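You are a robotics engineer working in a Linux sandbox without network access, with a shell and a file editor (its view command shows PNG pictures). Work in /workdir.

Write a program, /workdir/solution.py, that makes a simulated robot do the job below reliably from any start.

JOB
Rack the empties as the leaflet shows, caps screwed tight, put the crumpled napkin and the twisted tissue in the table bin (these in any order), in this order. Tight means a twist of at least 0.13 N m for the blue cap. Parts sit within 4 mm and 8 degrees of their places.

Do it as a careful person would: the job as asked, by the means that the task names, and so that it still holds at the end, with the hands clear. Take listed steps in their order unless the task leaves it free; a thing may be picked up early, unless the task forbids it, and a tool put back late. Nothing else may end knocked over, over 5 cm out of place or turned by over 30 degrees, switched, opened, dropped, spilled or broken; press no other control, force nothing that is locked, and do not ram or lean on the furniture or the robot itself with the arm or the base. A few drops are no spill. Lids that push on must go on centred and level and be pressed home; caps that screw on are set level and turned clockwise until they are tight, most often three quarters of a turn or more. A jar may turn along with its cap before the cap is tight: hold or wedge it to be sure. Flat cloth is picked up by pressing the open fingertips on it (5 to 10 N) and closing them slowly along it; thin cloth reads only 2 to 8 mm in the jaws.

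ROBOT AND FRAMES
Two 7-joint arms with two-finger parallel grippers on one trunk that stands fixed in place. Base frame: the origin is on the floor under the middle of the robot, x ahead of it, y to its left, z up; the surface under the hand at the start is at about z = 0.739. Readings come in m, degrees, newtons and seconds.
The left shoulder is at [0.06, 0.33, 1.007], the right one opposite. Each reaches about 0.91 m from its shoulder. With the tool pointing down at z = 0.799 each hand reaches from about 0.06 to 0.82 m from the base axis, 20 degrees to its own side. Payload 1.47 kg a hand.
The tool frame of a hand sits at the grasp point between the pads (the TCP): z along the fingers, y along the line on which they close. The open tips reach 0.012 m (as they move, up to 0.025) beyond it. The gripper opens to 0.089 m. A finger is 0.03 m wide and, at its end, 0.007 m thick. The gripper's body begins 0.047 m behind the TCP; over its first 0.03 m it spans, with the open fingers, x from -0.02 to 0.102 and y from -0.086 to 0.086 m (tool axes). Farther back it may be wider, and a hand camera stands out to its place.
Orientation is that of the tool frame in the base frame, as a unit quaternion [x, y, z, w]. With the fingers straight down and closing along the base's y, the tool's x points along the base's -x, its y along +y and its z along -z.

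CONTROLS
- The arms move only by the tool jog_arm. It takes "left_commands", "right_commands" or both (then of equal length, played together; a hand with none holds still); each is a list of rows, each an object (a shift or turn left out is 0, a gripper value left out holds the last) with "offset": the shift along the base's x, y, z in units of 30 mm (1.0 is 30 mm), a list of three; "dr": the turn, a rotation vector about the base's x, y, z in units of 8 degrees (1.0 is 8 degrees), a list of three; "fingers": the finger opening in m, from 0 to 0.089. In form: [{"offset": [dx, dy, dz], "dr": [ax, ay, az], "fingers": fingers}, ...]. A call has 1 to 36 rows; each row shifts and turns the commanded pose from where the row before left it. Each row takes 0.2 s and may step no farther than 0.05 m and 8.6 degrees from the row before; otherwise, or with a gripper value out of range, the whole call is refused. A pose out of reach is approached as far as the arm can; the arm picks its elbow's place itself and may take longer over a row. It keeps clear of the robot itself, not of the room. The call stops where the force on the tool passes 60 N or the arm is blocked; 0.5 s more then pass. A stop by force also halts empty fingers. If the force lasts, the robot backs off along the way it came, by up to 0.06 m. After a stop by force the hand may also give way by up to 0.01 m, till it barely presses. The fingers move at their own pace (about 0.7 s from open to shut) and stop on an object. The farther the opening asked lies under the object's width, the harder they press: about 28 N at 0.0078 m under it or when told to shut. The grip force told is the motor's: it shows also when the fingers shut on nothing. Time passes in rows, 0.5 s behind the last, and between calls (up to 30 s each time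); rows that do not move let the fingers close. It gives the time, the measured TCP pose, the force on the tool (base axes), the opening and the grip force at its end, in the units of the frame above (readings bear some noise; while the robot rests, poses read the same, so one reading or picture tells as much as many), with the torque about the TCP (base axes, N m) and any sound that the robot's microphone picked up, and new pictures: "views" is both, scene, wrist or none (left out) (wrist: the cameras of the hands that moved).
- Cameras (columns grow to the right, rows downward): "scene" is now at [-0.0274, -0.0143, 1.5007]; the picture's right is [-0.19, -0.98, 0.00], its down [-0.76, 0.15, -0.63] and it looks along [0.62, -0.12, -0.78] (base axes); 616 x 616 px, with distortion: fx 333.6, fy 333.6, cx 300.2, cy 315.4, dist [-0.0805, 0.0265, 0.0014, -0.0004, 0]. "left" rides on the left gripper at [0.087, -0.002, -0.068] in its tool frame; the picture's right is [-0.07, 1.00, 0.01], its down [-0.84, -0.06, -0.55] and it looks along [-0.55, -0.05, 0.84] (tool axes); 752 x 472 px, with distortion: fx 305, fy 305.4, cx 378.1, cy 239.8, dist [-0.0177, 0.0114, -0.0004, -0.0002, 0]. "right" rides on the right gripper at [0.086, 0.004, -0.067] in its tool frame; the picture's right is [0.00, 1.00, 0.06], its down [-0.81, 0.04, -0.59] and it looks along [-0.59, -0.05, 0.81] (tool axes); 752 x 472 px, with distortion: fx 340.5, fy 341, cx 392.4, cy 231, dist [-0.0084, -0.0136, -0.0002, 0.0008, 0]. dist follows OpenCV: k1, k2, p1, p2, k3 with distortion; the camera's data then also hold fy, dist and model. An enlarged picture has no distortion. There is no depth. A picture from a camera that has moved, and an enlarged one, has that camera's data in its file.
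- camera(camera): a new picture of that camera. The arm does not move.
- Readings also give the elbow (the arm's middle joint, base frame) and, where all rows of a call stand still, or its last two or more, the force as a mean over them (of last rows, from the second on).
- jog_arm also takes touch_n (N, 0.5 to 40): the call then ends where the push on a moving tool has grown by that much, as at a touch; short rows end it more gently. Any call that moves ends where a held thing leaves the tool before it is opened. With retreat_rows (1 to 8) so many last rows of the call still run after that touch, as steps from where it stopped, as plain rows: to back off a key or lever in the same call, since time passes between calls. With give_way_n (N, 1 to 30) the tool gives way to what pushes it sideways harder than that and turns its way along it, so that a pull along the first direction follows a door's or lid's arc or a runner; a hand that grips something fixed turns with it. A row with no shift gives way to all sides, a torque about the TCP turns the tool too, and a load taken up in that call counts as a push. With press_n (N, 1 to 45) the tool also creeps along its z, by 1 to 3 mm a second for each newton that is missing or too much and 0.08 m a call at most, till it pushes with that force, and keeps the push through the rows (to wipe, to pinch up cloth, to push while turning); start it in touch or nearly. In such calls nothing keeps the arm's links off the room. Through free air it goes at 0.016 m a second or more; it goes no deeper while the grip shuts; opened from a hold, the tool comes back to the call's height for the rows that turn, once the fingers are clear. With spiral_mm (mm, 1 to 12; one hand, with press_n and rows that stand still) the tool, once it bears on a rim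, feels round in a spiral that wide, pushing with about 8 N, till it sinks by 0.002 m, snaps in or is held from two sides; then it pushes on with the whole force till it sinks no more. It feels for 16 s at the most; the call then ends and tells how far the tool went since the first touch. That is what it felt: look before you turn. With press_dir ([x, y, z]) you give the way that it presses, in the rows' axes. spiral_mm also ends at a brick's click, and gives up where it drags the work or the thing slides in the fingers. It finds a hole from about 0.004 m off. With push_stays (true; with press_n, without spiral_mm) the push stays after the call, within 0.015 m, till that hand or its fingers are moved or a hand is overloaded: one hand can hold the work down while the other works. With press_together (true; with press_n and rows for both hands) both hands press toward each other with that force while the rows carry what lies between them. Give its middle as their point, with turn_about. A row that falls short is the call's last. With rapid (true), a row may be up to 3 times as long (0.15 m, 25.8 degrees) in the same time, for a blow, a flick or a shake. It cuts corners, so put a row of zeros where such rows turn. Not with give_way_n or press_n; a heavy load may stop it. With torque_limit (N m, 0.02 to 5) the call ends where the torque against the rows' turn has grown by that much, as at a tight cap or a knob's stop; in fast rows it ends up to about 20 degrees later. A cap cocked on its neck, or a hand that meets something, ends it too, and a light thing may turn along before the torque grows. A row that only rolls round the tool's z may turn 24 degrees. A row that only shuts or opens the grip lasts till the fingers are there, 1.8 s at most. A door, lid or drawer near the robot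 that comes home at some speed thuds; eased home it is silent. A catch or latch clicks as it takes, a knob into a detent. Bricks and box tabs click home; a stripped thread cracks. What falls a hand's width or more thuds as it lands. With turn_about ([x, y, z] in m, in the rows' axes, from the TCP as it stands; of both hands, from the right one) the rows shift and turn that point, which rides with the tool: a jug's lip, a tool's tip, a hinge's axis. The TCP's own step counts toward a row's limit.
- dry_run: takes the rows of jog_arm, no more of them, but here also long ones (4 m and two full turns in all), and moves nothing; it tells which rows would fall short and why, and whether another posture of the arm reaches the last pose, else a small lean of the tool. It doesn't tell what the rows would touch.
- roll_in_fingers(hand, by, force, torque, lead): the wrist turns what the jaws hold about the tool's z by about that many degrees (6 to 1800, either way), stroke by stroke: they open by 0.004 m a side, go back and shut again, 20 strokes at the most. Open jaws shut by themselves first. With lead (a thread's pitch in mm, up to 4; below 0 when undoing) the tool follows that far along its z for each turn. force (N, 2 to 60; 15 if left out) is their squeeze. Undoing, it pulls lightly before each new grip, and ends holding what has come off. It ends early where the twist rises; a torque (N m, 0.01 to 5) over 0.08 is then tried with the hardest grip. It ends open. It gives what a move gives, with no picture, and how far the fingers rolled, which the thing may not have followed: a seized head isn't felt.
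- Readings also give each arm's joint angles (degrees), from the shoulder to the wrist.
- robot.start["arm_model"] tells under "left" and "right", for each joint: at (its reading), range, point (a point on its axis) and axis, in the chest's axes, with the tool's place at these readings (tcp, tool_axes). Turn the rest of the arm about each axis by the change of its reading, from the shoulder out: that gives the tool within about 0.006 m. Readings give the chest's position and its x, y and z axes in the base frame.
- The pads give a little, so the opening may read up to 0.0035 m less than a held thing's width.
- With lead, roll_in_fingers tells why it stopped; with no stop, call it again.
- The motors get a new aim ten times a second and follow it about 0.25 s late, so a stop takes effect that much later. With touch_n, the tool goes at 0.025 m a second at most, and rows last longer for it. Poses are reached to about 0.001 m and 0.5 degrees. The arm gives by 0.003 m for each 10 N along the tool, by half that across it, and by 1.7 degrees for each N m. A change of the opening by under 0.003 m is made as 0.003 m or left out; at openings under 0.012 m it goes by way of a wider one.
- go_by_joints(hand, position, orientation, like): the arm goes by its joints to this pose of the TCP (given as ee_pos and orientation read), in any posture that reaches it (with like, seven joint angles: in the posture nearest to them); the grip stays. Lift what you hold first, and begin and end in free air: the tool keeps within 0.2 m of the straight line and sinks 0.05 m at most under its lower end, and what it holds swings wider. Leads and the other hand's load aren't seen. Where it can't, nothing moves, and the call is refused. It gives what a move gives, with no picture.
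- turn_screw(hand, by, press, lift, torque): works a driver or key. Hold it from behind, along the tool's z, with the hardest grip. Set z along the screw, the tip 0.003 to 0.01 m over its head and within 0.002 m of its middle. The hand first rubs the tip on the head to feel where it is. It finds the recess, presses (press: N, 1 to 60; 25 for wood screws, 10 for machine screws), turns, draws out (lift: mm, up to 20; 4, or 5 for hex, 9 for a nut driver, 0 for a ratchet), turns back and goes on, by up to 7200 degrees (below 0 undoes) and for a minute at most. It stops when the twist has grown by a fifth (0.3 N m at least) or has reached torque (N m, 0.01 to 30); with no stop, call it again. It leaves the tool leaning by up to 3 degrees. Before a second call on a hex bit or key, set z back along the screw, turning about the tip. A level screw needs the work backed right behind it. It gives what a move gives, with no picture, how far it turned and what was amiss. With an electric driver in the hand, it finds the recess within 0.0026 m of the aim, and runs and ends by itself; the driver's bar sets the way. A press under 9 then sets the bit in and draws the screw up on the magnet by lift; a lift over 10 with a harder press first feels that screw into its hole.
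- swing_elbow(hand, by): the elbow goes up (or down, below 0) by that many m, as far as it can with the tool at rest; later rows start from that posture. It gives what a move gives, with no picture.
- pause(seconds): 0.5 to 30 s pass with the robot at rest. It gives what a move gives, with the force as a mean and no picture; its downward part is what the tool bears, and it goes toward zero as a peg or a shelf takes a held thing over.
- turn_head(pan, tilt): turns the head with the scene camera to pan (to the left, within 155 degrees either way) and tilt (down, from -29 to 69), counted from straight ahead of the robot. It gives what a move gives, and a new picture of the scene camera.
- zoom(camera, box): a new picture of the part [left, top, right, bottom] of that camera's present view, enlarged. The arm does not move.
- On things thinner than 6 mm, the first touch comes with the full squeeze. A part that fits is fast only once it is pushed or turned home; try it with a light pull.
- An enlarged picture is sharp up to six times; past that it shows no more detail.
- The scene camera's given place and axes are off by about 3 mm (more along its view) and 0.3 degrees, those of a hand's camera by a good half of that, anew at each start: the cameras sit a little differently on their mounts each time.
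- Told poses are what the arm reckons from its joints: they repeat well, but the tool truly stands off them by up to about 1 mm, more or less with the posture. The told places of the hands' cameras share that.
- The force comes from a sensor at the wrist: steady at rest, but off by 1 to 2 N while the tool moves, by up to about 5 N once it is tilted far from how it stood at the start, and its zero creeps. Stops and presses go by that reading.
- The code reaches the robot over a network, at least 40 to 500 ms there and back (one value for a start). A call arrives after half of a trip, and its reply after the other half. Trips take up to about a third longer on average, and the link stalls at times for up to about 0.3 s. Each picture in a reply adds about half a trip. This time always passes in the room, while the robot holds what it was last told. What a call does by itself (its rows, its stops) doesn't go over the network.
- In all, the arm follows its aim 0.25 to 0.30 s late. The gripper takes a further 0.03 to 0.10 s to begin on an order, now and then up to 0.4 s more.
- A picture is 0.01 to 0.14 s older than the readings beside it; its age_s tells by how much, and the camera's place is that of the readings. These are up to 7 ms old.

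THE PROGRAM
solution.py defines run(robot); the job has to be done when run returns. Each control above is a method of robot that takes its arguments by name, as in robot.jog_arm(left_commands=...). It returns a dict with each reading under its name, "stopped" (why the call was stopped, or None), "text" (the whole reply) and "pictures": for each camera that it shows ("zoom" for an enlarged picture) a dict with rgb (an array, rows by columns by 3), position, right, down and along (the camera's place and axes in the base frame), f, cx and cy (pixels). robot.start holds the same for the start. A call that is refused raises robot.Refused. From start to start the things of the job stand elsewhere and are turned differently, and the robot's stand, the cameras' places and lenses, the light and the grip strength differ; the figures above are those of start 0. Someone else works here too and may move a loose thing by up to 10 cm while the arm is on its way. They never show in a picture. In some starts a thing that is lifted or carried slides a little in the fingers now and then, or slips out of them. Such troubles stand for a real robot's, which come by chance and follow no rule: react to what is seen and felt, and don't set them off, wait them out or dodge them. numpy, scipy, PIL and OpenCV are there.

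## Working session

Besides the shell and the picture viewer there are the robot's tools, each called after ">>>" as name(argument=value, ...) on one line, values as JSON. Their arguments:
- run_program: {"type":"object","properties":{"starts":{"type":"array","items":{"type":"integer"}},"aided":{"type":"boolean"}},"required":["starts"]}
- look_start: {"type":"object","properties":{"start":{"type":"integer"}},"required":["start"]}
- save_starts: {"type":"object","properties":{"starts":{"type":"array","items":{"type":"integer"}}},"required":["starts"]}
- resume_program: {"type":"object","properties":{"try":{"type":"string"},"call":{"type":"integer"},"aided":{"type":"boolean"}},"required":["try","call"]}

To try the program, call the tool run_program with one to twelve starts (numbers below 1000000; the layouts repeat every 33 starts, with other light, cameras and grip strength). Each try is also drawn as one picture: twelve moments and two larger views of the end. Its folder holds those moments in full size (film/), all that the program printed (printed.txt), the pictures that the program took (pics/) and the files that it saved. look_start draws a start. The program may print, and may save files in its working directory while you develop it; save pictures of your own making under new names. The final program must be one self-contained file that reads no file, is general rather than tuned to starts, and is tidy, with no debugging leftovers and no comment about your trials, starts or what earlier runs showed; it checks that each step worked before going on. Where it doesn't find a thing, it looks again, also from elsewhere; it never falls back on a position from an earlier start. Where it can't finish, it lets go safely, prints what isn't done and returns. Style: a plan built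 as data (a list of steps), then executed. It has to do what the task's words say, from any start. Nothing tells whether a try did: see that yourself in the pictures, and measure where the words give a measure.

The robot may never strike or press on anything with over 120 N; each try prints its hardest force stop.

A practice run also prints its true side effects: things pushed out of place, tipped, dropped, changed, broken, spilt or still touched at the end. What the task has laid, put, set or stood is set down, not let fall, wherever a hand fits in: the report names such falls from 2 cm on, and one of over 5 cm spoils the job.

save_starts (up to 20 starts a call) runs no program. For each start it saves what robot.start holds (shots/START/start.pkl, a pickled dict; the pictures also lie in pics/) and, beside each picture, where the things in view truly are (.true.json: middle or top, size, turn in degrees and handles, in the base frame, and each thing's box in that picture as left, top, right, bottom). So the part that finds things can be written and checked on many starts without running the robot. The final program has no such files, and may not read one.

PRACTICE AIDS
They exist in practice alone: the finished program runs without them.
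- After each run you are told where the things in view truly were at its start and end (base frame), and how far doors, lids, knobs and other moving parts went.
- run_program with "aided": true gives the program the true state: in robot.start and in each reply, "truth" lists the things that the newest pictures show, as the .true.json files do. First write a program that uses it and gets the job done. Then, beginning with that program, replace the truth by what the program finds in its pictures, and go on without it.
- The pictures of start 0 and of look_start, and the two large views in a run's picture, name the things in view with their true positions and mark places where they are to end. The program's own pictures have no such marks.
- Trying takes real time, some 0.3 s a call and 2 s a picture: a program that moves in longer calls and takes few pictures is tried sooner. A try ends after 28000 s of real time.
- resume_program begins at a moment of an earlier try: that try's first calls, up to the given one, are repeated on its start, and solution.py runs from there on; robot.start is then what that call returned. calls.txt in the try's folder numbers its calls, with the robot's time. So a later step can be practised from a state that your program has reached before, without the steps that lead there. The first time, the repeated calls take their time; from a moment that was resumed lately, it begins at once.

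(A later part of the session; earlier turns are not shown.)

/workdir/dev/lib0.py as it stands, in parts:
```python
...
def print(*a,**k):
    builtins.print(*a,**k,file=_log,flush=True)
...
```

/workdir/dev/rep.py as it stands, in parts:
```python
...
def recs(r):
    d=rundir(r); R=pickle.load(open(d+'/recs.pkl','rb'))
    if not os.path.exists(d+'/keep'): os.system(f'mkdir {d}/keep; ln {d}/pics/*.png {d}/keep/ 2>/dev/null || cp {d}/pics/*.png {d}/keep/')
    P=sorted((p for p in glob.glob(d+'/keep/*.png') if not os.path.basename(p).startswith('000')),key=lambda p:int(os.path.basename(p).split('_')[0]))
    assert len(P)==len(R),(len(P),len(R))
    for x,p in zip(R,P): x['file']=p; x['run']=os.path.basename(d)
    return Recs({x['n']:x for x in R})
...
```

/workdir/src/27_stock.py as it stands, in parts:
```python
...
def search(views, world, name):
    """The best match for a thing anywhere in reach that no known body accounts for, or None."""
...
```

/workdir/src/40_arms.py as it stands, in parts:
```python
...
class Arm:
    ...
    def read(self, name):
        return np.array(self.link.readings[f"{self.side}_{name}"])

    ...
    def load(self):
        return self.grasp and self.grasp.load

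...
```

```bash
cd /workdir; cat dev/hooks.py | head -150; grep -l -i crack runs/*/log.txt runs/*/moves.txt 2>/dev/null
```

```text
import numpy as np, pickle, time, builtins, traceback, copy, os
from scipy.spatial.transform import Rotation
NAMES={'bottle':'drained bottle','can':'drained can','glass':'used tumbler','cup':'paper cup','cap':'blue cap','bin':'table bin','paper':('crumpled napkin','twisted tissue'),'caddy':'clearing caddy'}
def mm(v): return '['+' '.join(f'{x*1000:.1f}' for x in v)+']'
def ps(p): return '('+' '.join(f'{x:.3f}' for x in p[:3])+''.join(f' {x:.0f}' for x in p[3:])+')'
def install(G):
    f=open('log.txt','w'); fc=open('moves.txt','w'); st={'n':0,'truth':[],'last':{}, 'job':None,'pics':0,'t0':time.time()}; recs=[]
    def log(*a):
        for o in (f,fc): builtins.print(f'[{st["n"]}]',*a,file=o,flush=True)
    def pr(*a):
        log('>>',*a)
        if a[0]=='Not done:': builtins.print(a[0],a[1][:40])
    G['print']=pr
    def truth(name,p):
        c=[t for t in st['truth'] if t['name'] in NAMES[name] and 'centre' in t]
        return min(c,key=lambda t:np.linalg.norm(np.array(t['centre'])-p),default=None)
    def err(th):
        if th is None: return 'None'
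        t=truth(th.kind.name,th.middle)
        if not t: return 'at'+ps(th.middle)
        return 'err'+mm(th.middle-t['centre'])+(f' tilt {t.get("tilt")}/{np.degrees(np.arccos(np.clip(th.axis[2],-1,1))):.1f}' if t.get('tilt') is not None else '')
    def cerr(c):
        t=truth('caddy',c.place)
        return ('err'+mm(c.point([0,0,.02])-t['centre'])+f' yaw {G["wrap"](c.yaw-90-t["yaw"]):.1f} s {c.scale:.3f}/{max(t["size"])/.27:.3f}') if t else ps(c.place)+f' {c.yaw:.1f} {c.scale:.3f}'
    def after(owner,name,fn):
        orig=owner[name] if isinstance(owner,dict) else getattr(owner,name)
        def w(*a,**k):
            r=orig(*a,**k)
            try: fn(r,*a,**k)
            except Exception as e: log('HOOK Error',name,repr(e))
            return r
        owner.__setitem__(name,w) if isinstance(owner,dict) else setattr(owner,name,w)
    def call(r,link,control,**k):
        st['n']+=1
        if r.get('truth') and r.get('pictures'):
            st['truth']=r['truth']
            for t in r['truth']:
                if 'centre' not in t: continue
                c=np.array(t['centre']); seen=st.setdefault('seen',{}).setdefault(t['name'],[]); d=min((np.linalg.norm(c-o) for o in seen),default=0)
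                if d>.008 and st['job'].world.done and not any(a.grasp and np.linalg.norm(a.pose[:3]-c)<.13 and t['name'] in NAMES[a.load.kind.name] for a in st['job'].arms.values()): log('  !!NEW',t['name'],ps(c),t.get('tilt'),f'{d*1000:.0f}')
                if d>.001 or not seen: seen.append(c)
        if control in('camera','zoom'):
            st['pics']+=1; builtins.print(f'[{st["n"]}]',control,k,file=fc,flush=True)
            pic=dict(next(iter(r['pictures'].values()))); pic.pop('rgb'); j=st['job']
            w=j.world; T=lambda t:t and (t.kind.name,t.foot.copy(),t.axis.copy(),t.scale.copy()); F=lambda c:c and (c.place.copy(),c.yaw,c.scale)
            recs.append(dict(n=st['n'],cam=k['camera'],zoom=control=='zoom',pic=pic,truth=r.get('truth'),readings={a:b for a,b in link.readings.items() if a.startswith(('left','right'))},
              camera=copy.deepcopy(j.cameras[k['camera']].__dict__),table=w.table and copy.deepcopy((w.table.centre,w.table.yaw,w.table.half)),caddy=F(w.caddy),leaflet=F(w.leaflet),bin=T(w.bin),loose=[T(t) for t in w.loose],done=[G['PLAN'].index(s) for s in w.done],loads={h:T(a.load) for h,a in j.arms.items()}))
            return
        h=k.get('hand') or ('left' if 'left_commands' in k else 'right'); a=st['job'].arms[h]
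        rows=k.get(h+'_commands',[]); opt={x:(np.round(y,4).tolist()) for x,y in k.items() if x in('touch_n','press_n','torque_limit','spiral_mm')}
        extra=[l for l in r['text'].split('\n') if not l.startswith(('left_','right_','clock','chest','head')) and 'joints allow' not in l and l!=r['stopped'] and control!='swing_elbow']
        builtins.print(f'[{st["n"]}] {r["clock"]}',h[0],control if control!='jog_arm' else f'{len(rows)}r',opt or '',ps(a.pose),'F',r[h+'_ft_force'],'T',r[h+'_torque'],'w',r[h+'_grip_width'],r[h+'_finger_force'],'q',np.round(r[h+'_joint angles']).astype(int).tolist(),(r['stopped'] or '')[:90],' | '.join(extra)[:300],file=fc,flush=True)
        if st['job'].world.table: st['wall']=min(st.get('wall',1),float(st['job'].world.table.distance(a.read('elbow'))))
        if extra: builtins.print(f'[{st["n"]}] TEXT',' | '.join(extra)[:200],file=f,flush=True)
    after(G['Link'],'call',call)
    def tag(what):
        if recs: recs[-1].setdefault('tags',[]).append(what)
    def fn(r,views,thing,spread):
        if len(views)==1: log('  near','neck' if thing.kind is G['NECK'] else thing.kind.name,f'q={r[1]:.2f}',err(r[0]),'moved',mm((r[0].middle-thing.middle)[:2]))
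    after(G,'find_near',fn)
    after(G,'find_close',lambda r,view,thing,spread,*a:tag(('spot',thing.kind.name,thing.middle.copy(),spread)) if thing in st['job'].world.loose+[st['job'].world.bin] else None)
    def fl(r,view,load,place,axes):
        b=G['carried'](r,place,axes); log('  load',load.kind.name,f'q={G["edge_share"]([view],b,.0005)[0]:.2f}',err(b),'dfoot',mm(r.foot-load.foot)); tag(('load',))
    after(G,'find_load',fl)
    after(G,'follow_caddy',lambda r,views,c,*a:(log('  caddy',f'q={r[1]:.2f}',cerr(r[0])),tag(('caddy',))))
    after(G,'search',lambda r,v,w,name:log('  search',name,r and ps(r.middle),'lying' if r and r.toppled else '',f'{G["match"](v,r):.2f}' if r and name!='paper' else '') if w.done or r is None else None)
    def mu(r,view,cap):
        sp=cap.radius(0)*G['bearing'](G['ALL_ROUND']); rim,ins=(view.log[...,1][view.cells(view.project(cap.at(cap.height)+np.multiply.outer(p,sp)))[0]] for p in ((0.85,0.93),(0.6,0.7)))
        log('  mouth',r,f'{np.percentile(rim.max(0)-ins.mean(0),30):.2f}',err(cap))
    after(G,'is_mouth_up',mu)
    J=G['Job']
    def sv(r,j,*a,**k):
        st['truth']=[t for x in recs[-8:] for t in (x['truth'] or [])]
        es=[(np.linalg.norm((t.middle-truth(t.kind.name,t.middle)['centre'])[:2]),t.kind.name) for t in j.world.loose+[j.world.bin] if t and truth(t.kind.name,t.middle)]
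        log('  survey',k or '','missing',dict(j.world.missing()),' '.join(f'{n[:3]}{e*1000:.0f}' for e,n in es)); tag(('survey',))
    after(J,'survey',sv)
    def lvl():
        z=[t['foot_top_z'][0] for x in recs[:9] for t in (x['truth'] or []) if t['name'] in('blue cap','drained can','used tumbler','paper cup') and 'foot_top_z' in t]
        return np.mean(z) if z else 0
    after(J,'touch_table',lambda r,j:log('  level',f'{j.world.level:.4f} true {lvl():.4f}'))
    after(J,'true_up_cameras',lambda r,j:log('  trued',cerr(j.world.caddy),*(n+mm(c.mount) for n,c in j.cameras.items())))
    after(G,'next_transfer',lambda r,*a:log('  transfer',r and f'{r.side} {r.thing.kind.name} tilt {r.grasp.tilt} pick{ps(r.pick)} -> {type(r.landing).__name__}{ps(r.landing.foot)}'))
    def sits(r,j,step,view):
        log('  sits',bool(r),'model',err(j.world.racked(step))); tag(('sits',G['PLAN'].index(step)))
    after(J,'sits',sits)
    A=G['Arm']
    after(A,'feel_down',lambda r,a,p,force,step:log(f'  down short {r*1000:.1f}') if step<0.002 or abs(r)>0.0015 else None)
    after(A,'twist',lambda r,a,c,ang,press,tq:log(f'  twist {r[0]:.0f}/{ang:.0f} press {press:.0f} stop {r[1]} z {a.pose[2]:.4f} F',a.read('ft_force'),'Tz',a.read('torque')[2]))
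    after(A,'grip',lambda r,a,w:log(f'  grip {w*1000:.1f} -> {a.opening*1000:.1f} {a.read("finger_force")}N') if a.way_out and not a.grasp and w<a.way_out[0]-0.004 else None)
    init=J.__init__
    def ji(s,robot): init(s,robot); st['job']=s
    J.__init__=ji
    orig=G['run']
    def run(robot):
        try: orig(robot)
        except Exception as e: log(traceback.format_exc()); builtins.print('CRASHED',repr(e))
        finally:
            log('END elbow-wall',round(st.get('wall',1),3),'pics',st['pics'],'real',round(time.time()-st['t0']),'cpu',round(time.process_time()),'clock',st['job'].link.readings.get('clock'),'MB',__import__('resource').getrusage(0).ru_maxrss//1024); pickle.dump(recs,open('recs.pkl','wb'))
    return run
runs/019_start34/log.txt
runs/024_start49/log.txt
runs/024_start52/log.txt
runs/019_start34/moves.txt
runs/024_start49/moves.txt
runs/024_start52/moves.txt
```

```bash
cd /workdir; grep -E "^\[(28[5-9]|29[0-5])\]" runs/024_start49/moves.txt | cut -c1-200; echo; grep -E "^\[(7[7-9]|8[0-3]|10[5-9]|11[0-3])\]" runs/024_start52/moves.txt | cut -c1-200; ls dev/exp; cat dev/mkexp; cat dev/exp/flip.py | head -50
```

```text
[285] 521.5 r 13r {'touch_n': 4.0} (0.456 -0.179 0.868 20 0) F [-0.3, 0.0, 0.5] T [0.01, -0.05, 0.03] w 0.0707 0.1 q [18, -1, 3, 135, 0, 45, 0]  
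[286] camera {'camera': 'right'}
[286]   near can q=0.64 err[1.3 0.0 -0.7] tilt 0/0.0 moved [0.1 0.4]
[287] 523.6 r 3r  (0.456 -0.179 0.868 20 0) F [-0.2, -0.1, 0.7] T [0.03, -0.04, 0.04] w 0.0511 0.1 q [18, -1, 3, 135, 0, 45, 0] stopped in row 3 (right hand): the held thing left the tool; the command
[287]   grip 51.4 -> 51.1 0.1N
[288] 524.9 r 3r  (0.456 -0.179 0.869 20 0) F [-0.3, 0.0, 0.5] T [0.02, -0.05, 0.04] w 0.0553 0.2 q [18, -1, 3, 135, 0, 45, 0]  
[288]   grip 55.1 -> 55.3 0.2N
[289] 526.7 r 3r  (0.456 -0.179 0.869 20 0) F [-0.2, 0.0, 0.6] T [0.01, -0.04, 0.04] w 0.0497 0.0 q [18, -1, 3, 135, 0, 45, 0] stopped in row 3 (right hand): the held thing left the tool; the commande
[289]   grip 49.9 -> 49.7 0.0N
[290] 528.0 r 3r  (0.456 -0.179 0.869 20 0) F [-0.3, -0.1, 0.6] T [0.02, -0.06, 0.04] w 0.0539 0.0 q [18, -1, 3, 135, 0, 45, 0]  
[290]   grip 53.7 -> 53.9 0.0N
[291] 529.5 r 3r  (0.456 -0.179 0.869 20 0) F [-0.4, 0.0, 0.8] T [0.02, -0.07, 0.04] w 0.0493 2.7 q [18, -1, 3, 135, 0, 45, 0]  
[291]   grip 48.4 -> 49.3 2.7N
[292] 531.0 r 3r  (0.456 -0.179 0.869 20 0) F [-0.4, 0.0, 0.6] T [0.0, -0.06, 0.03] w 0.0528 0.1 q [18, -1, 3, 135, 0, 45, 0]  
[292]   grip 53.3 -> 52.8 0.1N
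[293] 532.5 r 3r  (0.456 -0.179 0.869 20 0) F [-0.3, 0.0, 0.8] T [0.02, -0.06, 0.04] w 0.0493 3.0 q [18, -1, 3, 135, 0, 45, 0]  
[293]   grip 47.7 -> 49.3 3.0N
[294] 534.0 r 3r  (0.456 -0.179 0.869 20 0) F [-0.3, 0.0, 0.6] T [0.0, -0.06, 0.04] w 0.0528 0.1 q [18, -1, 3, 135, 0, 45, 0]  
[294]   grip 53.3 -> 52.8 0.1N
[294] >> rack can (back right): the fingers missed the can
[295] 535.5 r 3r  (0.456 -0.179 0.869 20 0) F [-0.5, 0.0, 0.8] T [0.01, -0.08, 0.04] w 0.0707 0.1 q [18, -1, 3, 135, 0, 45, 0]  

[77] camera {'camera': 'left'}
[77]   near bottle q=0.67 err[-0.3 -0.2 -1.0] tilt 0/0.0 moved [0.1 -0.2]
[78] 175.6 l 3r  (0.785 0.043 0.912 -20 24) F [0.2, 0.2, 2.2] T [-0.02, 0.06, 0.01] w 0.0246 3.8 q [18, 51, 6, 58, -6, 46, 4]  
[78]   grip 23.0 -> 24.6 3.8N
[79] 177.4 l 3r  (0.785 0.043 0.912 -20 24) F [0.1, -0.1, 0.4] T [0.03, 0.06, 0.01] w 0.0281 0.1 q [18, 51, 6, 59, -6, 46, 4]  
[79]   grip 28.6 -> 28.1 0.1N
[80] 179.7 l 3r  (0.785 0.043 0.912 -20 24) F [0.3, -0.3, 0.2] T [0.06, 0.08, 0.01] w 0.0238 4.3 q [18, 51, 6, 59, -6, 46, 4]  
[80]   grip 22.1 -> 23.8 4.3N
[81] 181.4 l 3r  (0.785 0.043 0.912 -20 24) F [0.2, -0.4, 0.2] T [0.06, 0.05, 0.02] w 0.0273 0.1 q [18, 51, 6, 59, -6, 46, 4]  
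[81]   grip 27.8 -> 27.3 0.1N
[82] 183.8 l 3r  (0.785 0.043 0.912 -20 24) F [0.1, -0.1, 0.6] T [0.03, 0.07, 0.01] w 0.0226 5.3 q [18, 51, 6, 59, -6, 46, 4]  heard: crack
[82]   grip 21.3 -> 22.6 5.3N
[83] 185.3 l 2r  (0.784 0.043 0.960 -20 24) F [0.0, -0.2, 0.1] T [0.04, 0.03, 0.02] w 0.0226 5.3 q [19, 50, 6, 54, -6, 53, 4]  
[105] camera {'camera': 'right'}
[105]   near bottle q=0.49 err[-5.7 -3.3 -1.2] tilt 92/92.0 moved [-3.0 -0.9]
[106] 233.6 r 3r  (0.584 -0.317 0.770 42 -33) F [0.5, 0.4, 0.5] T [-0.02, 0.05, -0.01] w 0.0507 1.7 q [-1, 48, 14, 82, -27, 82, -20]  
[106]   grip 50.3 -> 50.7 1.7N
[107] 235.2 r 3r  (0.584 -0.317 0.770 42 -33) F [0.6, 0.3, 0.3] T [-0.02, 0.07, -0.02] w 0.0542 0.1 q [-1, 48, 14, 82, -27, 82, -20]  
[107]   grip 54.7 -> 54.2 0.1N
[108] 237.0 r 3r  (0.584 -0.317 0.770 42 -33) F [0.7, 0.1, 0.9] T [0.03, 0.04, -0.03] w 0.0499 3.2 q [-1, 48, 14, 82, -27, 82, -20]  
[108]   grip 48.7 -> 49.9 3.2N
[109] 238.8 r 3r  (0.584 -0.317 0.770 42 -33) F [0.5, 0.2, 0.2] T [-0.02, 0.06, -0.02] w 0.0534 0.0 q [-1, 48, 14, 82, -27, 82, -20]  
[109]   grip 53.9 -> 53.4 0.0N
[110] 241.5 r 3r  (0.584 -0.317 0.770 43 -33) F [0.2, -0.2, 0.2] T [0.04, 0.02, -0.03] w 0.0472 0.1 q [-1, 48, 14, 82, -27, 82, -20] stopped in row 3 (right hand): the held thing left the tool; the co
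[110]   grip 47.6 -> 47.2 0.1N
[111] 243.1 r 3r  (0.584 -0.317 0.770 43 -33) F [0.3, 0.0, 0.4] T [0.02, 0.02, -0.02] w 0.0511 0.0 q [-1, 48, 14, 82, -27, 82, -20]  
[111]   grip 51.2 -> 51.1 0.0N
[112] 244.9 r 3r  (0.584 -0.317 0.770 43 -33) F [0.3, -0.1, 0.5] T [0.02, 0.02, -0.02] w 0.046 1.3 q [-1, 48, 14, 82, -27, 82, -20]  
[112]   grip 45.6 -> 46.0 1.3N
[113] 246.7 r 3r  (0.584 -0.317 0.770 43 -33) F [0.4, 0.0, 0.3] T [0.02, 0.03, -0.02] w 0.0499 0.0 q [-1, 48, 14, 82, -27, 82, -20]  
[113]   grip 50.0 -> 49.9 0.0N
[113] >> rack bottle (back middle): the fingers missed the bottle
flip.py
topple.py
#!/bin/bash
# dev/mkexp NAME : src + dev/exp/NAME.py (defines run) + logging hooks
cd /workdir; cat src/*.py dev/exp/$1.py dev/wrap.py > solution.py; python3 -m py_compile solution.py; rm -rf __pycache__


def run(robot):
    job = Job(robot)
    job.raise_hands()
    cases = [("left", (0.409, 0.314, 1.300, -3, 43), (0.395, -0.167, 1.02, -90, 43)),
             ("left", (0.393, 0.220, 1.300, -19, 58), (0.630, 0.220, 1.02, -55, 16)),
             ("right", (0.399, -0.248, 1.301, 13, 56), (0.626, 0.133, 0.99, -20, 30)),
             ("right", (0.406, -0.390, 1.300, -10, 47), (0.655, -0.200, 0.99, -80, 0))]
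    for side, a, b in cases:
        arm, a, b = job.arms[side], np.array(a), np.array(b)
        def q(): return np.round(arm.read("joint angles")).astype(int).tolist(), round(float(np.linalg.norm(arm.read("elbow") - posture(side, arm.pose)[2])), 3)
        def swing(): job.link.call("swing_elbow", hand=side, by=0.2)
        for name, n, sw in (("one", 1, 0), ("three", 3, 0), ("six", 6, 0), ("three+swing", 3, 1)):
            arm.move(a); swing()
            print(side, name, "from", q())
            for k in range(n):
                arm.move(a + (b - a) * (k + 1) / n)
                s = q()
                if sw: swing()
                print("    ", s, q() if sw else "")
        arm.move(a); swing()
        arm.move(np.array([0.4, 0.35 if side == "left" else -0.35, 1.3, 0, 45]))
```

```bash
cd /workdir; cat > /tmp/a.py <<'E'
import pickle,glob,re,numpy as np
# per run: true sizes, first grips
for d in sorted(glob.glob('runs/02[0-4]*')+glob.glob('runs/01[89]*')):
    try: R=pickle.load(open(d+'/recs.pkl','rb'))
    except Exception as e: continue
    sz={}
    for r in R[:10]:
        for t in r['truth'] or []:
            if 'size' in t: sz[t['name']]=t['size']
    o=[];cur=None
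    for l in open(d+'/log.txt'):
        w=l.split()
        if len(w)>5 and w[1]=='transfer': cur=w[3]+('L' if w[3]=='bottle' and abs(float(w[5]))>45 else ''); o.append('|'+cur) if cur in('can','bottle','bottleL') else None
        if len(w)>2 and w[1]=='grip' and cur in('can','bottle','bottleL'): o.append(f'{w[2]}>{w[4]}:{w[5][:-1]}')
        if 'crack' in l: o.append('CRACK')
    print(d[5:],'can',sz.get('drained can'),' '.join(o)[:420])
E
python3 /tmp/a.py
```

```text
018_start0 can [0.053, 0.053, 0.135] |bottle 21.9>25.3:8.0 |bottleL 50.5>52.5:4.4 |bottle 21.9>24.8:8.5 |can 47.1>52.5:13.5
018_start35 can [0.053, 0.053, 0.133] |bottle |bottle |bottle 21.6>25.3:9.2 |bottle 21.6>25.3:9.9 |bottle 21.6>25.3:8.4 |bottleL 49.9>52.5:5.6
018_start9 can [0.051, 0.051, 0.13] |bottle 21.0>25.2:10.9 |bottleL |bottleL |bottleL 48.6>51.7:8.0 |bottle 21.0>25.6:10.2 |can |can |can |can |can |can
019_start34 can [0.051, 0.051, 0.13] |bottle 20.9>24.5:12.3 |bottleL 48.4>50.8:6.9 |bottle 20.9>24.5:13.7 |can CRACK 45.1>45.4:16.4 |can |can |can 45.0>44.6:0.3 |can 45.0>44.6:0.1 |can 45.0>44.6:0.1 |can
019_start35 can [0.053, 0.053, 0.133] |bottle 21.6>25.3:10.3 |bottleL 49.8>52.5:6.4 |bottle 21.6>25.6:9.8 |can 46.5>51.2:12.5
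019_start36 can [0.056, 0.056, 0.142] |bottle 23.2>27.3:14.5 |bottleL |bottleL 53.3>56.2:9.6 |bottle |bottle 23.2>27.3:14.7 |can 49.7>55.0:15.9 |can 49.7>55.0:18.5
019_start37 can [0.053, 0.053, 0.134] |bottle 21.6>26.1:13.1 |bottleL 50.0>53.4:9.9 |bottle 21.6>26.5:13.3 |can 46.6>51.9:16.4
019_start38 can [0.056, 0.056, 0.141] |bottle 22.8>26.9:10.6 |bottleL 52.4>55.2:7.8 |bottle 22.8>26.9:12.0
019_start39 can [0.05, 0.05, 0.127] |bottleL 20.4>25.2:11.7 |bottle 20.4>25.2:11.1 |bottleL 47.4>51.3:8.4 |bottle 20.4>25.2:10.8 |can 44.1>49.6:13.5
020_start39 can None 
021_start40 can [0.05, 0.05, 0.126] |bottle 22.5>25.2:5.3 |bottleL 49.3>51.1:2.8 55.1>54.7:0.1 48.0>50.8:6.6 |bottle 22.5>25.2:6.7 |can 48.0>49.7:3.6
021_start41 can [0.057, 0.057, 0.143] |bottle 25.9>27.6:4.6 31.6>31.2:0.1 25.2>27.2:6.2 |bottleL 56.4>57.2:2.2 61.2>60.8:0.1 54.9>56.4:3.5 60.4>60.0:0.1 53.9>56.0:4.0 60.0>59.6:0.0 53.1>55.6:6.7 |bottle 25.9>27.6:3.5 31.6>31.2:0.1 24.9>27.2:6.9 |can 54.6>56.0:4.0
021_start48 can [0.056, 0.056, 0.143] |bottle 25.7>28.4:6.1 |bottleL 56.0>57.3:3.5 61.3>60.8:0.0 55.0>57.3:5.1 |bottle 25.7>28.0:5.7 |can 54.3>55.6:10.6
022_start42 can [0.051, 0.051, 0.13] |bottle 23.2>25.4:5.1 |bottleL 50.7>51.9:2.1 55.9>55.8:0.1 49.2>51.1:6.4 |bottle 23.2>25.4:6.4 |can 49.3>50.7:3.1 54.7>54.2:0.2 48.6>50.7:5.2
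022_start43 can [0.051, 0.051, 0.13] |bottle 23.2>25.1:4.1 29.1>28.9:0.0 22.4>25.1:7.4 |bottleL 50.8>51.7:1.8 55.7>55.1:0.0 49.3>51.3:4.3 55.3>54.7:0.1 48.5>50.9:7.9 |bottle 23.2>25.1:4.7 29.1>28.5:0.0 22.5>24.7:6.6 |can 49.4>50.5:3.4 54.5>54.0:0.0 48.7>50.5:6.0 |can 49.4>50.9:2.9 54.9>54.3:0.0 48.7>50.9:5.1
022_start44 can [0.05, 0.05, 0.127] |bottle 22.7>24.5:3.8 28.5>28.0:0.1 21.8>24.5:6.6 |bottle |bottle |bottle |bottle |bottle |bottle |bottleL 49.7>50.5:2.4 54.5>54.5:0.1 48.3>50.0:3.2 54.0>53.5:0.1 47.2>49.3:5.0 |bottle 22.7>24.5:3.8 28.5>28.5:0.2 21.8>24.0:6.6 |can 48.1>48.8:0.1 52.8>52.5:0.1 46.6>48.5:4.2 |can 48.1>49.3:3.6
022_start45 can [0.057, 0.057, 0.144] |bottle 26.0>27.5:3.7 31.5>31.2:0.1 25.0>27.2:6.5 |bottleL 56.6>57.6:1.7 61.6>61.1:0.1 55.0>56.8:3.2 60.8>61.1:0.0 53.9>56.0:5.4 |bottle 26.0>28.0:3.8 32.0>31.7:0.1 25.1>27.5:6.6 |can |can |can 55.1>56.0:2.1 60.0>59.5:0.1 54.2>55.7:3.2 59.7>60.0:0.2 53.5>55.2:5.0 |can 55.1>56.0:3.1 60.0>60.0:0.0 54.4>56.0:4.6
023_start42 can [0.051, 0.051, 0.13] |bottle
023_start44 can [0.05, 0.05, 0.127] |bottle
023_start46 can [0.055, 0.055, 0.139] |bottle
023_start47 can [0.052, 0.052, 0.131] |bottle
023_start49 can [0.053, 0.053, 0.134] |bottle
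023_start50 can [0.05, 0.05, 0.126] |bottle
023_start51 can [0.049, 0.049, 0.124] |bottle
023_start52 can [0.051, 0.051, 0.128] |bottle
024_start42 can [0.051, 0.051, 0.13] |bottle 23.2>25.4:5.6 |bottleL 50.7>51.5:0.3 55.5>55.4:0.0 48.7>50.3:5.0 |bottle 23.2>25.4:4.7 29.4>29.6:0.1 22.5>25.4:7.4 |can 49.3>50.7:4.1
024_start44 can [0.05, 0.05, 0.127] |bottle 22.7>24.5:4.1 28.5>28.0:0.0 21.9>24.5:6.0 |bottleL 49.6>50.8:2.2 54.8>54.5:0.1 48.2>50.0:3.2 54.0>53.5:0.0 47.1>49.3:5.5 |bottle 22.7>24.5:4.2 28.5>28.8:0.0 21.9>24.0:4.7 28.0>27.5:0.0 21.2>24.0:7.7 |can 48.3>49.5:3.0 53.5>53.2:0.1 47.6>49.5:4.4
024_start49 can [0.053, 0.053, 0.134] |bottle 24.2>26.2:4.7 30.2>30.1:0.0 23.5>25.9:6.2 |bottleL 52.9>53.9:2.9 57.9>57.7:0.0 51.7>53.2:3.9 57.2>56.7:0.1 50.8>53.2:5.1 |bottle 24.2>26.2:3.5 30.2>30.1:0.0 23.2>25.9:7.3 |can 51.4>51.1:0.1 55.1>55.3:0.2 CRACK 49.9>49.7:0.0 53.7>53.9:0.0 48.4>49.3:2.7 53.3>52.8:0.1 47.7>49.3:3.0 53.3>52.8:0.1 |can 51.4>52.5:1.5 56.5>56.0:0.0 50.3>52.2:4.0
024_start50 can [0.05, 0.05, 0.126] |bottle 22.4>24.5:5.3 |bottleL 49.1>50.4:3.1 54.4>54.0:0.1 48.0>50.0:4.2 54.0>53.6:0.1 47.2>49.3:7.9 |bottle 22.4>24.5:6.1 |can 47.8>49.3:4.1 |can 47.8>49.7:3.8
024_start51 can [0.049, 0.049, 0.124] |bottle 22.0>23.5:3.5 27.5>27.3:0.0 21.0>23.2:6.0 |bottleL 48.2>48.7:2.4 52.7>52.8:0.1 46.9>48.4:3.7 52.4>51.9:0.1 45.9>48.1:4.5 52.1>52.5:0.1 45.2>47.6:5.5 |bottle 22.0>23.5:4.0 27.5>27.3:0.0 21.2>23.5:4.9 27.5>27.3:0.1 20.5>23.2:6.7 |can 47.0>48.4:3.9 |can 47.0>48.4:2.5 52.4>51.9:0.0 46.3>48.1:4.9
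024_start52 can [0.051, 0.051, 0.128] |bottle 23.0>24.6:3.8 28.6>28.1:0.1 22.1>23.8:4.3 27.8>27.3:0.1 CRACK 21.3>22.6:5.3 |bottleL 50.3>50.7:1.7 54.7>54.2:0.1 48.7>49.9:3.2 53.9>53.4:0.0 CRACK 47.6>47.2:0.1 51.2>51.1:0.0 45.6>46.0:1.3 50.0>49.9:0.0 |bottleL |bottleL |bottleL 50.3>49.9:0.0 53.9>53.8:0.0 48.3>48.0:0.1 52.0>51.9:0.1 46.3>46.4:1.0 50.4>50.3:0.1 44.4>45.6:2.5 49.6>49.1:0.0 |bottleL 50.3>50.3:0.1 54.3>54.2:0.0 48.3>48.4:0.2 52.4>52.3:0.2 46.3>
```

```bash
cd /workdir; cat > /tmp/b.py <<'E'
import glob,re,sys
for d in sys.argv[2:]:
    cur=None;o=[]
    for l in open(f'runs/{d}/moves.txt'):
        w=l.split()
        if len(w)>5 and w[1]=='transfer': cur=w[3]+('L' if w[3]=='bottle' and abs(float(w[5]))>45 else ''); o.append('\n  |'+cur) if cur in sys.argv[1].split(',') else None
        if cur in sys.argv[1].split(','):
            m=re.search(r' w ([\d.]+) ([\d.]+) q',l)
            if m and float(m[2])>0.3: o.append(f'{float(m[1])*1000:.1f}:{m[2]}')
            if len(w)>2 and w[1]=='grip': o.append(f'<cmd {w[2]}>')
    print(d,' '.join(o)[:700])
E
python3 /tmp/b.py can 021_start48 022_start44 019_start36 019_start34 024_start51 024_start42;  python3 /tmp/b.py bottleL 024_start42 024_start50 024_start51 019_start37; python3 /tmp/b.py glass 024_start49 024_start44; python3 /tmp/b.py cup 024_start42 024_start50
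```

```text
021_start48 
  |can 55.6:10.6 <cmd 54.3> 55.6:3.3 55.6:4.1 55.6:3.7 55.6:3.9 55.6:3.7 55.6:4.0 55.6:3.7 55.6:3.4
022_start44 
  |can <cmd 48.1> <cmd 52.8> 48.5:4.2 <cmd 46.6> 48.5:3.5 48.5:3.8 48.5:4.3 48.5:4.2 48.5:3.2 48.5:3.9 48.5:3.4 48.5:3.3 48.5:3.5 48.5:3.9 48.5:3.3 48.5:2.6 48.5:3.3 48.5:4.3 
  |can 49.3:3.6 <cmd 48.1> 49.3:2.6 49.3:3.0 49.3:2.9 49.3:3.2 49.3:2.6 49.3:3.3 49.3:3.3 49.3:2.8
019_start36 
  |can 55.0:15.9 <cmd 49.7> 55.0:15.6 55.0:15.9 55.0:15.9 55.0:16.2 55.0:16.9 55.0:16.2 55.0:16.0 55.4:16.5 
  |can 55.0:18.5 <cmd 49.7> 55.0:17.7 55.0:17.6 55.0:17.9 55.0:18.4 55.0:18.1 55.0:18.0 55.0:17.6
019_start34 
  |can 45.4:16.4 <cmd 45.1> 
  |can 
  |can 
  |can <cmd 45.0> 
  |can <cmd 45.0> 
  |can <cmd 45.0> 
  |can
024_start51 
  |can 48.4:3.9 <cmd 47.0> 48.4:3.7 48.4:3.9 48.4:3.9 48.4:4.5 48.4:3.8 48.4:3.8 48.4:3.3 48.4:4.0 48.4:3.6 48.4:3.3 48.4:4.4 48.4:3.7 48.4:4.1 
  |can 48.4:2.5 <cmd 47.0> <cmd 52.4> 48.1:4.9 <cmd 46.3> 48.1:5.3 48.1:4.6 48.1:4.6 48.1:5.4 48.1:4.5 48.1:5.1 48.1:4.2 48.1:4.8
024_start42 
  |can 50.7:4.1 <cmd 49.3> 50.7:4.5 50.7:4.3 50.7:4.6 50.7:4.6 50.7:4.0 50.7:3.7 50.7:4.6 51.1:3.9
024_start42 
  |bottleL <cmd 50.7> <cmd 55.5> 50.3:5.0 <cmd 48.7> 50.3:4.5 50.3:4.4 50.3:4.5 50.3:4.6 50.3:4.5 50.3:4.8 50.3:4.7 50.3:5.0 50.3:4.9
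024_start50 
  |bottleL 50.4:3.1 <cmd 49.1> <cmd 54.4> 50.0:4.2 <cmd 48.0> <cmd 54.0> 49.3:7.9 <cmd 47.2> 49.3:7.6 49.3:8.3 49.3:7.8 49.3:7.7 49.3:7.6 49.3:7.2 49.3:7.5 49.3:7.4 49.3:8.0 49.3:7.9
024_start51 
  |bottleL 48.7:2.4 <cmd 48.2> <cmd 52.7> 48.4:3.7 <cmd 46.9> <cmd 52.4> 48.1:4.5 <cmd 45.9> <cmd 52.1> 47.6:5.5 <cmd 45.2> 47.6:5.9 47.6:5.8 47.6:5.9 47.6:5.5 47.6:5.6 47.6:6.1 47.6:6.3
019_start37 
  |bottleL 53.4:9.9 <cmd 50.0> 53.4:9.8 53.4:10.2 53.4:9.8 53.4:10.4 53.4:9.8 53.4:9.8 53.4:9.8
024_start49 
  |glass 56.3:2.2 <cmd 55.6> <cmd 60.3> 56.3:18.8 <cmd 53.6> 56.3:18.7 56.3:18.5 56.3:18.2 56.3:18.0 56.3:18.8 56.3:18.7 56.3:18.3 56.3:18.7 56.3:18.6 
  |glass 56.7:27.0 <cmd 55.6> 56.7:27.3 56.7:27.6 56.7:27.4 56.7:26.8 56.7:27.3 56.7:26.9 56.7:27.4 56.7:27.0
024_start44 
  |glass 54.5:18.2 <cmd 52.2> 
  |glass 53.5:17.9 <cmd 52.2> 53.5:18.4 53.5:18.1 53.5:17.7 53.5:18.5 53.5:18.1 53.5:18.3 53.5:18.1 53.5:18.1 53.5:18.1 53.5:17.6 53.5:18.2
024_start42 
  |cup 50.7:1.9 <cmd 50.3> 55.0:0.7 <cmd 54.7> 51.9:6.0 <cmd 49.6> 50.3:2.2 50.3:1.9 50.3:2.2 50.3:1.7 50.3:1.9 50.3:1.9 50.3:1.8 50.3:2.2 50.3:2.2
024_start50 
  |cup 48.2:1.8 <cmd 48.6> 52.6:0.6 <cmd 52.2> 49.0:0.6 <cmd 47.9> <cmd 53.0> 47.2:1.7 <cmd 47.2> <cmd 51.2> 46.8:1.3 <cmd 46.5> <cmd 50.8> 
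  |cup 49.0:1.4 <cmd 48.6> <cmd 53.0> 48.2:1.2 <cmd 47.9> <cmd 52.2> 47.9:2.2 <cmd 47.2> 47.9:1.5 47.9:1.3 47.9:2.0 47.9:1.7 47.9:1.7 47.9:1.8 47.9:1.3 47.9:1.5 47.9:1.7 47.9:2.1
```

```bash
cd /workdir; cat > /tmp/c.py <<'E'
import pickle
for d,name,ns in(('024_start49','drained can',(284,286,300,319,324)),('024_start52','drained bottle',(75,84,102,130))):
    R=pickle.load(open(f'runs/{d}/recs.pkl','rb'))
    for r in R:
        if r['n'] in ns:
            for t in r['truth']:
                if t['name']==name: print(r['n'],{k:v for k,v in t.items() if k not in('box','name')})
E
python3 /tmp/c.py; ls runs/024_start49/; ls runs/024_start49/pics | sed -n '55,80p' | tr '\n' ' '; tail -20 runs/024_start49/printed.txt
```

```text
284 {'centre': [0.455, -0.178, 0.806], 'size': [0.053, 0.053, 0.134], 'yaw': 176.0, 'tilt': 0, 'foot_top_z': [0.738, 0.873]}
286 {'centre': [0.455, -0.178, 0.806], 'size': [0.053, 0.053, 0.134], 'yaw': 176.0, 'tilt': 0, 'foot_top_z': [0.738, 0.873]}
319 {'centre': [0.456, -0.179, 0.806], 'size': [0.053, 0.053, 0.134], 'yaw': 176.0, 'tilt': 0, 'foot_top_z': [0.739, 0.873]}
324 {'centre': [0.455, -0.179, 0.87], 'size': [0.053, 0.053, 0.134], 'yaw': 176.0, 'tilt': 0, 'foot_top_z': [0.803, 0.937]}
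75 {'centre': [0.79, 0.042, 0.819], 'size': [0.054, 0.054, 0.165], 'yaw': 53.0, 'tilt': 0, 'foot_top_z': [0.737, 0.902]}
75 {'centre': [0.574, -0.327, 0.761], 'size': [0.054, 0.054, 0.165], 'yaw': 139.0, 'tilt': 92, 'foot_top_z': [0.726, 0.797]}
84 {'centre': [0.79, 0.043, 0.868], 'size': [0.054, 0.054, 0.165], 'yaw': 53.0, 'tilt': 1, 'foot_top_z': [0.785, 0.95]}
84 {'centre': [0.574, -0.327, 0.761], 'size': [0.054, 0.054, 0.165], 'yaw': 139.0, 'tilt': 92, 'foot_top_z': [0.726, 0.797]}
102 {'centre': [0.67, 0.065, 0.825], 'size': [0.054, 0.054, 0.165], 'yaw': 54.0, 'tilt': 0, 'foot_top_z': [0.743, 0.907]}
102 {'centre': [0.574, -0.327, 0.761], 'size': [0.054, 0.054, 0.165], 'yaw': 139.0, 'tilt': 92, 'foot_top_z': [0.726, 0.797]}
130 {'centre': [0.67, 0.065, 0.825], 'size': [0.054, 0.054, 0.165], 'yaw': 54.0, 'tilt': 0, 'foot_top_z': [0.743, 0.907]}
130 {'centre': [0.573, -0.327, 0.761], 'size': [0.054, 0.054, 0.165], 'yaw': 139.0, 'tilt': 92, 'foot_top_z': [0.726, 0.797]}
calls.txt
film
film.png
log.txt
moves.txt
pics
printed.txt
recs.pkl
solution.py
085_zoom.json 085_zoom.png 092_right.json 092_right.png 097_right.json 097_right.png 103_right.json 103_right.png 110_right.json 110_right.png 117_right.json 117_right.png 124_right.json 124_right.png 128_right.json 128_right.png 135_right.json 135_right.png 142_right.json 142_right.png 152_right.json 152_right.png 154_right.json 154_right.png 156_right.json 156_right.png 
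```

```bash
cd /workdir; cat > solution.py <<'E'
def run(robot):
    def g(w,n=1):
        r=robot.jog_arm(right_commands=[{"fingers":w/1000}]*n)
        return r
    def s(r): return f"{r['right_grip_width']*1000:.1f}:{r['right_finger_force']}"+("L" if r['stopped'] else "")+("CRACK" if 'crack' in r['text'] else "")
    for w in (53.0,52.6,52.3,52.0,51.7,51.4,51.1,50.8,50.4,50.0,49.5):
        a=g(w+3.3); r=g(w); p=robot.pause(seconds=0.5)
        print(w,s(a),s(r),s(p),round(r['clock']-a['clock'],1))
E
```

```text
(no output)
```

>>> resume_program(try="024_start49", call=286)

```text
start 49: the program ran to its end; ended at 560 s after 33 calls; force stops 0; side effects: clr can is still touched; picture: runs/025_start49/film.png
truly, at the start (base frame, m): drained bottle middle [0.689, -0.291, 0.825], turned 62.0 degrees; drained bottle middle [0.476, -0.345, 0.764], turned 174.0 degrees; drained can middle [0.455, -0.178, 0.806], turned 176.0 degrees; used tumbler middle [0.59, -0.21, 0.783], turned 9.0 degrees; used tumbler middle [0.635, -0.371, 0.783], turned -3.0 degrees; paper cup middle [0.615, 0.402, 0.775], turned 30.0 degrees; blue cap middle [0.432, 0.034, 0.746], turned 5.0 degrees; blue cap middle [0.427, 0.196, 0.746], turned -42.0 degrees; crumpled napkin middle [0.44, 0.373, 0.752]; twisted tissue middle [0.476, 0.254, 0.75]; table bin middle [0.654, 0.22, 0.803], turned -66.0 degrees; clearing caddy middle [0.637, -0.014, 0.759], turned -100.0 degrees
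truly, at the end (base frame, m): drained bottle middle [0.697, 0.068, 0.831], turned 65.0 degrees; drained bottle middle [0.681, -0.021, 0.831], turned -157.0 degrees; drained can middle [0.455, -0.179, 0.806], turned 176.0 degrees; used tumbler middle [0.59, -0.21, 0.783], turned 9.0 degrees; used tumbler middle [0.635, -0.371, 0.783], turned -3.0 degrees; paper cup middle [0.615, 0.402, 0.775], turned 30.0 degrees; blue cap middle [0.697, 0.068, 0.913], turned -107.0 degrees; blue cap middle [0.681, -0.021, 0.913], turned 161.0 degrees; crumpled napkin middle [0.44, 0.373, 0.752]; twisted tissue middle [0.476, 0.254, 0.75]; clearing caddy middle [0.637, -0.014, 0.759], turned -100.0 degrees
53.0 56.7:0.0 52.8:0.4 52.8:0.6 1.4
52.6 55.6:0.0 52.8:0.0 52.8:0.0 0.9
52.3 55.6:0.1 52.5:1.6 52.5:1.3 0.9
52.0 55.3:0.0 52.5:2.4 52.5:3.6 1.4
51.7 55.3:0.1 52.5:2.7 52.5:2.9 0.9
51.4 55.3:0.1 52.5:2.4 52.5:2.3 0.9
51.1 55.3:0.0 52.5:2.3 52.5:2.7 1.2
50.8 55.3:0.1 52.5:3.3 52.5:3.0 1.6
50.4 53.2:0.1 52.5:5.0 52.5:4.9 1.4
50.0 52.5:4.6 52.5:5.1 52.5:4.9 0.9
49.5 52.5:4.6 52.5:4.8 52.5:4.2 0.9
```

```bash
cd /workdir; cat > solution.py <<'E'
def run(robot):
    def g(w,n=1):
        r=robot.jog_arm(right_commands=[{"fingers":w/1000}]*n)
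        return r
    def s(r): return f"{r['right_grip_width']*1000:.1f}:{r['right_finger_force']}"+("L" if r['stopped'] else "")+("CRACK" if 'crack' in r['text'] else "")
    for frm,w,n in ((55,51.4,3),(55,50.5,3),(55,50,3),(57,51.4,1),(60,51.4,1),(65,51.4,1),(70.7,51.4,1),(70.7,51.4,1),(70.7,51.4,3),(55,51.4,1),(55,51,1),(55,50.5,1),(54,50,1)):
        g(62); a=g(frm,2); r=g(w,n); p=robot.pause(seconds=0.5)
        print(frm,w,n,s(a),s(r),s(p),round(r['clock']-a['clock'],1))
E
```

```text
(no output)
```

>>> resume_program(try="024_start49", call=286)

```text
start 49: the program ran to its end; ended at 584 s after 52 calls; force stops 0; side effects: clr can is still touched; picture: runs/026_start49/film.png
truly, at the start (base frame, m): drained bottle middle [0.689, -0.291, 0.825], turned 62.0 degrees; drained bottle middle [0.476, -0.345, 0.764], turned 174.0 degrees; drained can middle [0.455, -0.178, 0.806], turned 176.0 degrees; used tumbler middle [0.59, -0.21, 0.783], turned 9.0 degrees; used tumbler middle [0.635, -0.371, 0.783], turned -3.0 degrees; paper cup middle [0.615, 0.402, 0.775], turned 30.0 degrees; blue cap middle [0.432, 0.034, 0.746], turned 5.0 degrees; blue cap middle [0.427, 0.196, 0.746], turned -42.0 degrees; crumpled napkin middle [0.44, 0.373, 0.752]; twisted tissue middle [0.476, 0.254, 0.75]; table bin middle [0.654, 0.22, 0.803], turned -66.0 degrees; clearing caddy middle [0.637, -0.014, 0.759], turned -100.0 degrees
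truly, at the end (base frame, m): drained bottle middle [0.697, 0.068, 0.831], turned 65.0 degrees; drained bottle middle [0.681, -0.021, 0.831], turned -157.0 degrees; drained can middle [0.455, -0.179, 0.806], turned 176.0 degrees; used tumbler middle [0.59, -0.21, 0.783], turned 9.0 degrees; used tumbler middle [0.635, -0.371, 0.783], turned -3.0 degrees; paper cup middle [0.615, 0.402, 0.775], turned 30.0 degrees; blue cap middle [0.697, 0.068, 0.913], turned -107.0 degrees; blue cap middle [0.681, -0.021, 0.913], turned 161.0 degrees; crumpled napkin middle [0.44, 0.373, 0.752]; table bin top [0.654, 0.22, 0.744], turned -66.0 degrees; twisted tissue middle [0.476, 0.254, 0.75]; clearing caddy middle [0.637, -0.014, 0.759], turned -100.0 degrees
55 51.4 3 54.9:0.1 51.1:0.0L 51.1:0.1 1.9
55 50.5 3 55.3:0.1 50.8:1.5 50.8:1.2 1.3
55 50 3 54.2:0.0 50.8:2.9 50.8:2.2 1.5
57 51.4 1 56.3:0.0 51.4:0.0 51.4:0.1 1.1
60 51.4 1 59.5:0.0 51.4:0.0 51.4:0.0 1.1
65 51.4 1 65.5:0.1 51.4:0.0 51.4:0.1 1.1
70.7 51.4 1 70.3:0.0 51.4:0.1 51.4:0.1 1.1
70.7 51.4 1 70.3:0.0 51.4:0.0 51.4:0.1 1.1
70.7 51.4 3 70.3:0.0 51.4:0.0 51.4:0.1 1.5
55 51.4 1 55.6:0.0 51.4:0.1 51.4:0.2 0.9
55 51 1 55.6:0.1 51.4:0.1 51.4:0.0 1.1
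55 50.5 1 55.6:0.0 50.8:1.2 50.8:0.6 1.1
54 50 1 53.6:0.0 50.8:2.4 50.8:2.3 1.4
```

```bash
cd /workdir; python3 - <<'E'
s=open('solution.py').read()
import re
s=re.sub(r'for frm,w,n in .*:\n','for frm,w,n in ((55,51.4,1),(55,51.4,1),(57,51.4,1),(60,51.4,1),(65,51.4,1),(70.7,51.4,1),(70.7,51.4,1),(70.7,50.4,1),(70.7,49.4,1),(55,51.4,2),(55,51.4,2),(55,51.4,3),(55,51.4,3)):\n',s)
open('solution.py','w').write(s)
E
```

```text
(no output)
```

>>> resume_program(try="024_start49", call=286)

```text
start 49: the program ran to its end; ended at 584 s after 52 calls; force stops 0; side effects: none; picture: runs/027_start49/film.png
truly, at the start (base frame, m): drained bottle middle [0.689, -0.291, 0.825], turned 62.0 degrees; drained bottle middle [0.476, -0.345, 0.764], turned 174.0 degrees; drained can middle [0.455, -0.178, 0.806], turned 176.0 degrees; used tumbler middle [0.59, -0.21, 0.783], turned 9.0 degrees; used tumbler middle [0.635, -0.371, 0.783], turned -3.0 degrees; paper cup middle [0.615, 0.402, 0.775], turned 30.0 degrees; blue cap middle [0.432, 0.034, 0.746], turned 5.0 degrees; blue cap middle [0.427, 0.196, 0.746], turned -42.0 degrees; crumpled napkin middle [0.44, 0.373, 0.752]; twisted tissue middle [0.476, 0.254, 0.75]; table bin middle [0.654, 0.22, 0.803], turned -66.0 degrees; clearing caddy middle [0.637, -0.014, 0.759], turned -100.0 degrees
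truly, at the end (base frame, m): drained bottle middle [0.697, 0.068, 0.831], turned 65.0 degrees; drained bottle middle [0.681, -0.021, 0.831], turned -157.0 degrees; drained can middle [0.455, -0.179, 0.806], turned 176.0 degrees; used tumbler middle [0.59, -0.21, 0.783], turned 9.0 degrees; used tumbler middle [0.635, -0.371, 0.783], turned -3.0 degrees; paper cup middle [0.615, 0.402, 0.775], turned 30.0 degrees; blue cap middle [0.697, 0.068, 0.913], turned -107.0 degrees; blue cap middle [0.681, -0.021, 0.913], turned 161.0 degrees; crumpled napkin middle [0.44, 0.373, 0.752]; table bin top [0.654, 0.22, 0.744], turned -66.0 degrees; twisted tissue middle [0.476, 0.254, 0.75]; clearing caddy middle [0.637, -0.014, 0.759], turned -100.0 degrees
55 51.4 1 54.9:0.1 50.8:0.0 51.1:0.1 1.4
55 51.4 1 55.3:0.1 51.1:0.0 51.1:0.1 0.8
57 51.4 1 57.0:0.0 51.1:0.2 51.1:0.0 1.1
60 51.4 1 59.2:0.0 51.1:0.0 51.1:0.1 1.1
65 51.4 1 65.1:0.0 51.1:0.0 51.1:0.0 1.1
70.7 51.4 1 70.0:0.1 51.1:0.0 51.1:0.1 1.1
70.7 51.4 1 70.0:0.0 51.1:0.1 51.1:0.1 1.1
70.7 50.4 1 71.1:0.0 50.8:1.6 50.8:0.9 1.2
70.7 49.4 1 70.3:0.0 50.8:2.4 50.8:2.8 1.3
55 51.4 2 55.6:0.0 51.4:0.1 51.4:0.2 1.3
55 51.4 2 55.6:0.1 51.4:0.1 51.4:0.0 1.3
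55 51.4 3 55.6:0.0 51.4:0.1 51.4:0.1 1.4
55 51.4 3 55.6:0.0 51.4:0.1 51.4:0.1 1.5
```

```bash
cd /workdir; cat > solution.py <<'E'
import random
def run(robot):
    def g(w,n=1):
        return robot.jog_arm(right_commands=[{"fingers":w/1000}]*n)
    def s(r): return f"{r['right_grip_width']*1000:.1f}:{r['right_finger_force']}"+("L" if r['stopped'] else "")+("CRACK" if 'crack' in r['text'] else "")
    W=52.5
    g(56);g(52.8);g(56);g(52.3)
    for name,depth,gap,N in (("touch+3",0.4,3,4),("d.8",0.8,3,10),("d1.5g1.6",1.5,1.6,10),("d1.5g3",1.5,3,10),("d1.5g15",1.5,15,10),("d3g15",3,15,8)):
        o=[]
        for i in range(N):
            g(W+gap+4); g(W+gap); robot.pause(seconds=0.5+random.random()*.3)
            r=g(W-depth)
            if name=="touch+3": o.append(s(r)+'>'); r=g(W-depth-3.05)
            o.append(s(r))
            if r['right_finger_force']<0.4: W-=1.6; o.append(f'[W{W:.1f}]')
        print(name,*o)
    g(70)
E
```

```text
(no output)
```

>>> resume_program(try="024_start49", call=286)

```text
start 49: the program ran to its end; ended at 782 s after 217 calls; force stops 0; side effects: none; picture: runs/028_start49/film.png
truly, at the start (base frame, m): drained bottle middle [0.689, -0.291, 0.825], turned 62.0 degrees; drained bottle middle [0.476, -0.345, 0.764], turned 174.0 degrees; drained can middle [0.455, -0.178, 0.806], turned 176.0 degrees; used tumbler middle [0.59, -0.21, 0.783], turned 9.0 degrees; used tumbler middle [0.635, -0.371, 0.783], turned -3.0 degrees; paper cup middle [0.615, 0.402, 0.775], turned 30.0 degrees; blue cap middle [0.432, 0.034, 0.746], turned 5.0 degrees; blue cap middle [0.427, 0.196, 0.746], turned -42.0 degrees; crumpled napkin middle [0.44, 0.373, 0.752]; twisted tissue middle [0.476, 0.254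, 0.75]; table bin middle [0.654, 0.22, 0.803], turned -66.0 degrees; clearing caddy middle [0.637, -0.014, 0.759], turned -100.0 degrees
truly, at the end (base frame, m): drained bottle middle [0.697, 0.068, 0.831], turned 65.0 degrees; drained bottle middle [0.681, -0.021, 0.831], turned -157.0 degrees; drained can middle [0.456, -0.179, 0.806], turned 175.0 degrees; used tumbler middle [0.59, -0.21, 0.783], turned 9.0 degrees; used tumbler middle [0.635, -0.371, 0.783], turned -3.0 degrees; paper cup middle [0.615, 0.402, 0.775], turned 30.0 degrees; blue cap middle [0.697, 0.068, 0.913], turned -107.0 degrees; blue cap middle [0.681, -0.021, 0.913], turned 161.0 degrees; crumpled napkin middle [0.44, 0.373, 0.752]; table bin top [0.654, 0.22, 0.744], turned -66.0 degrees; twisted tissue middle [0.476, 0.254, 0.75]; clearing caddy middle [0.637, -0.014, 0.759], turned -100.0 degrees
touch+3 52.8:1.2> 52.2:7.9 52.5:2.2> 52.2:8.6 52.8:0.8> 52.2:7.8 52.5:2.5> 52.2:7.7
d.8 52.5:2.1 52.5:2.6 52.5:2.8 52.5:2.7 52.5:2.7 52.5:2.7 52.5:2.3 52.5:2.9 52.5:2.6 52.5:2.9
d1.5g1.6 52.5:2.5 52.5:2.5 52.5:3.3 52.5:2.9 52.5:3.1 52.5:2.3 52.5:2.7 52.5:2.9 52.5:2.9 52.5:3.3
d1.5g3 52.5:2.4 52.5:3.0 52.5:2.8 52.5:3.0 52.5:2.9 52.5:2.8 52.5:3.1 52.5:2.6 52.5:3.4 52.5:2.5
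d1.5g15 52.5:2.5 52.5:2.6 52.5:2.7 52.5:2.6 52.5:2.6 52.5:2.8 52.5:2.1 52.5:2.4 52.5:2.8 52.5:2.4
d3g15 52.2:6.7 52.5:5.9 52.5:5.2 52.5:5.1 52.5:5.7 52.5:4.8 52.5:5.5 52.5:5.7
```

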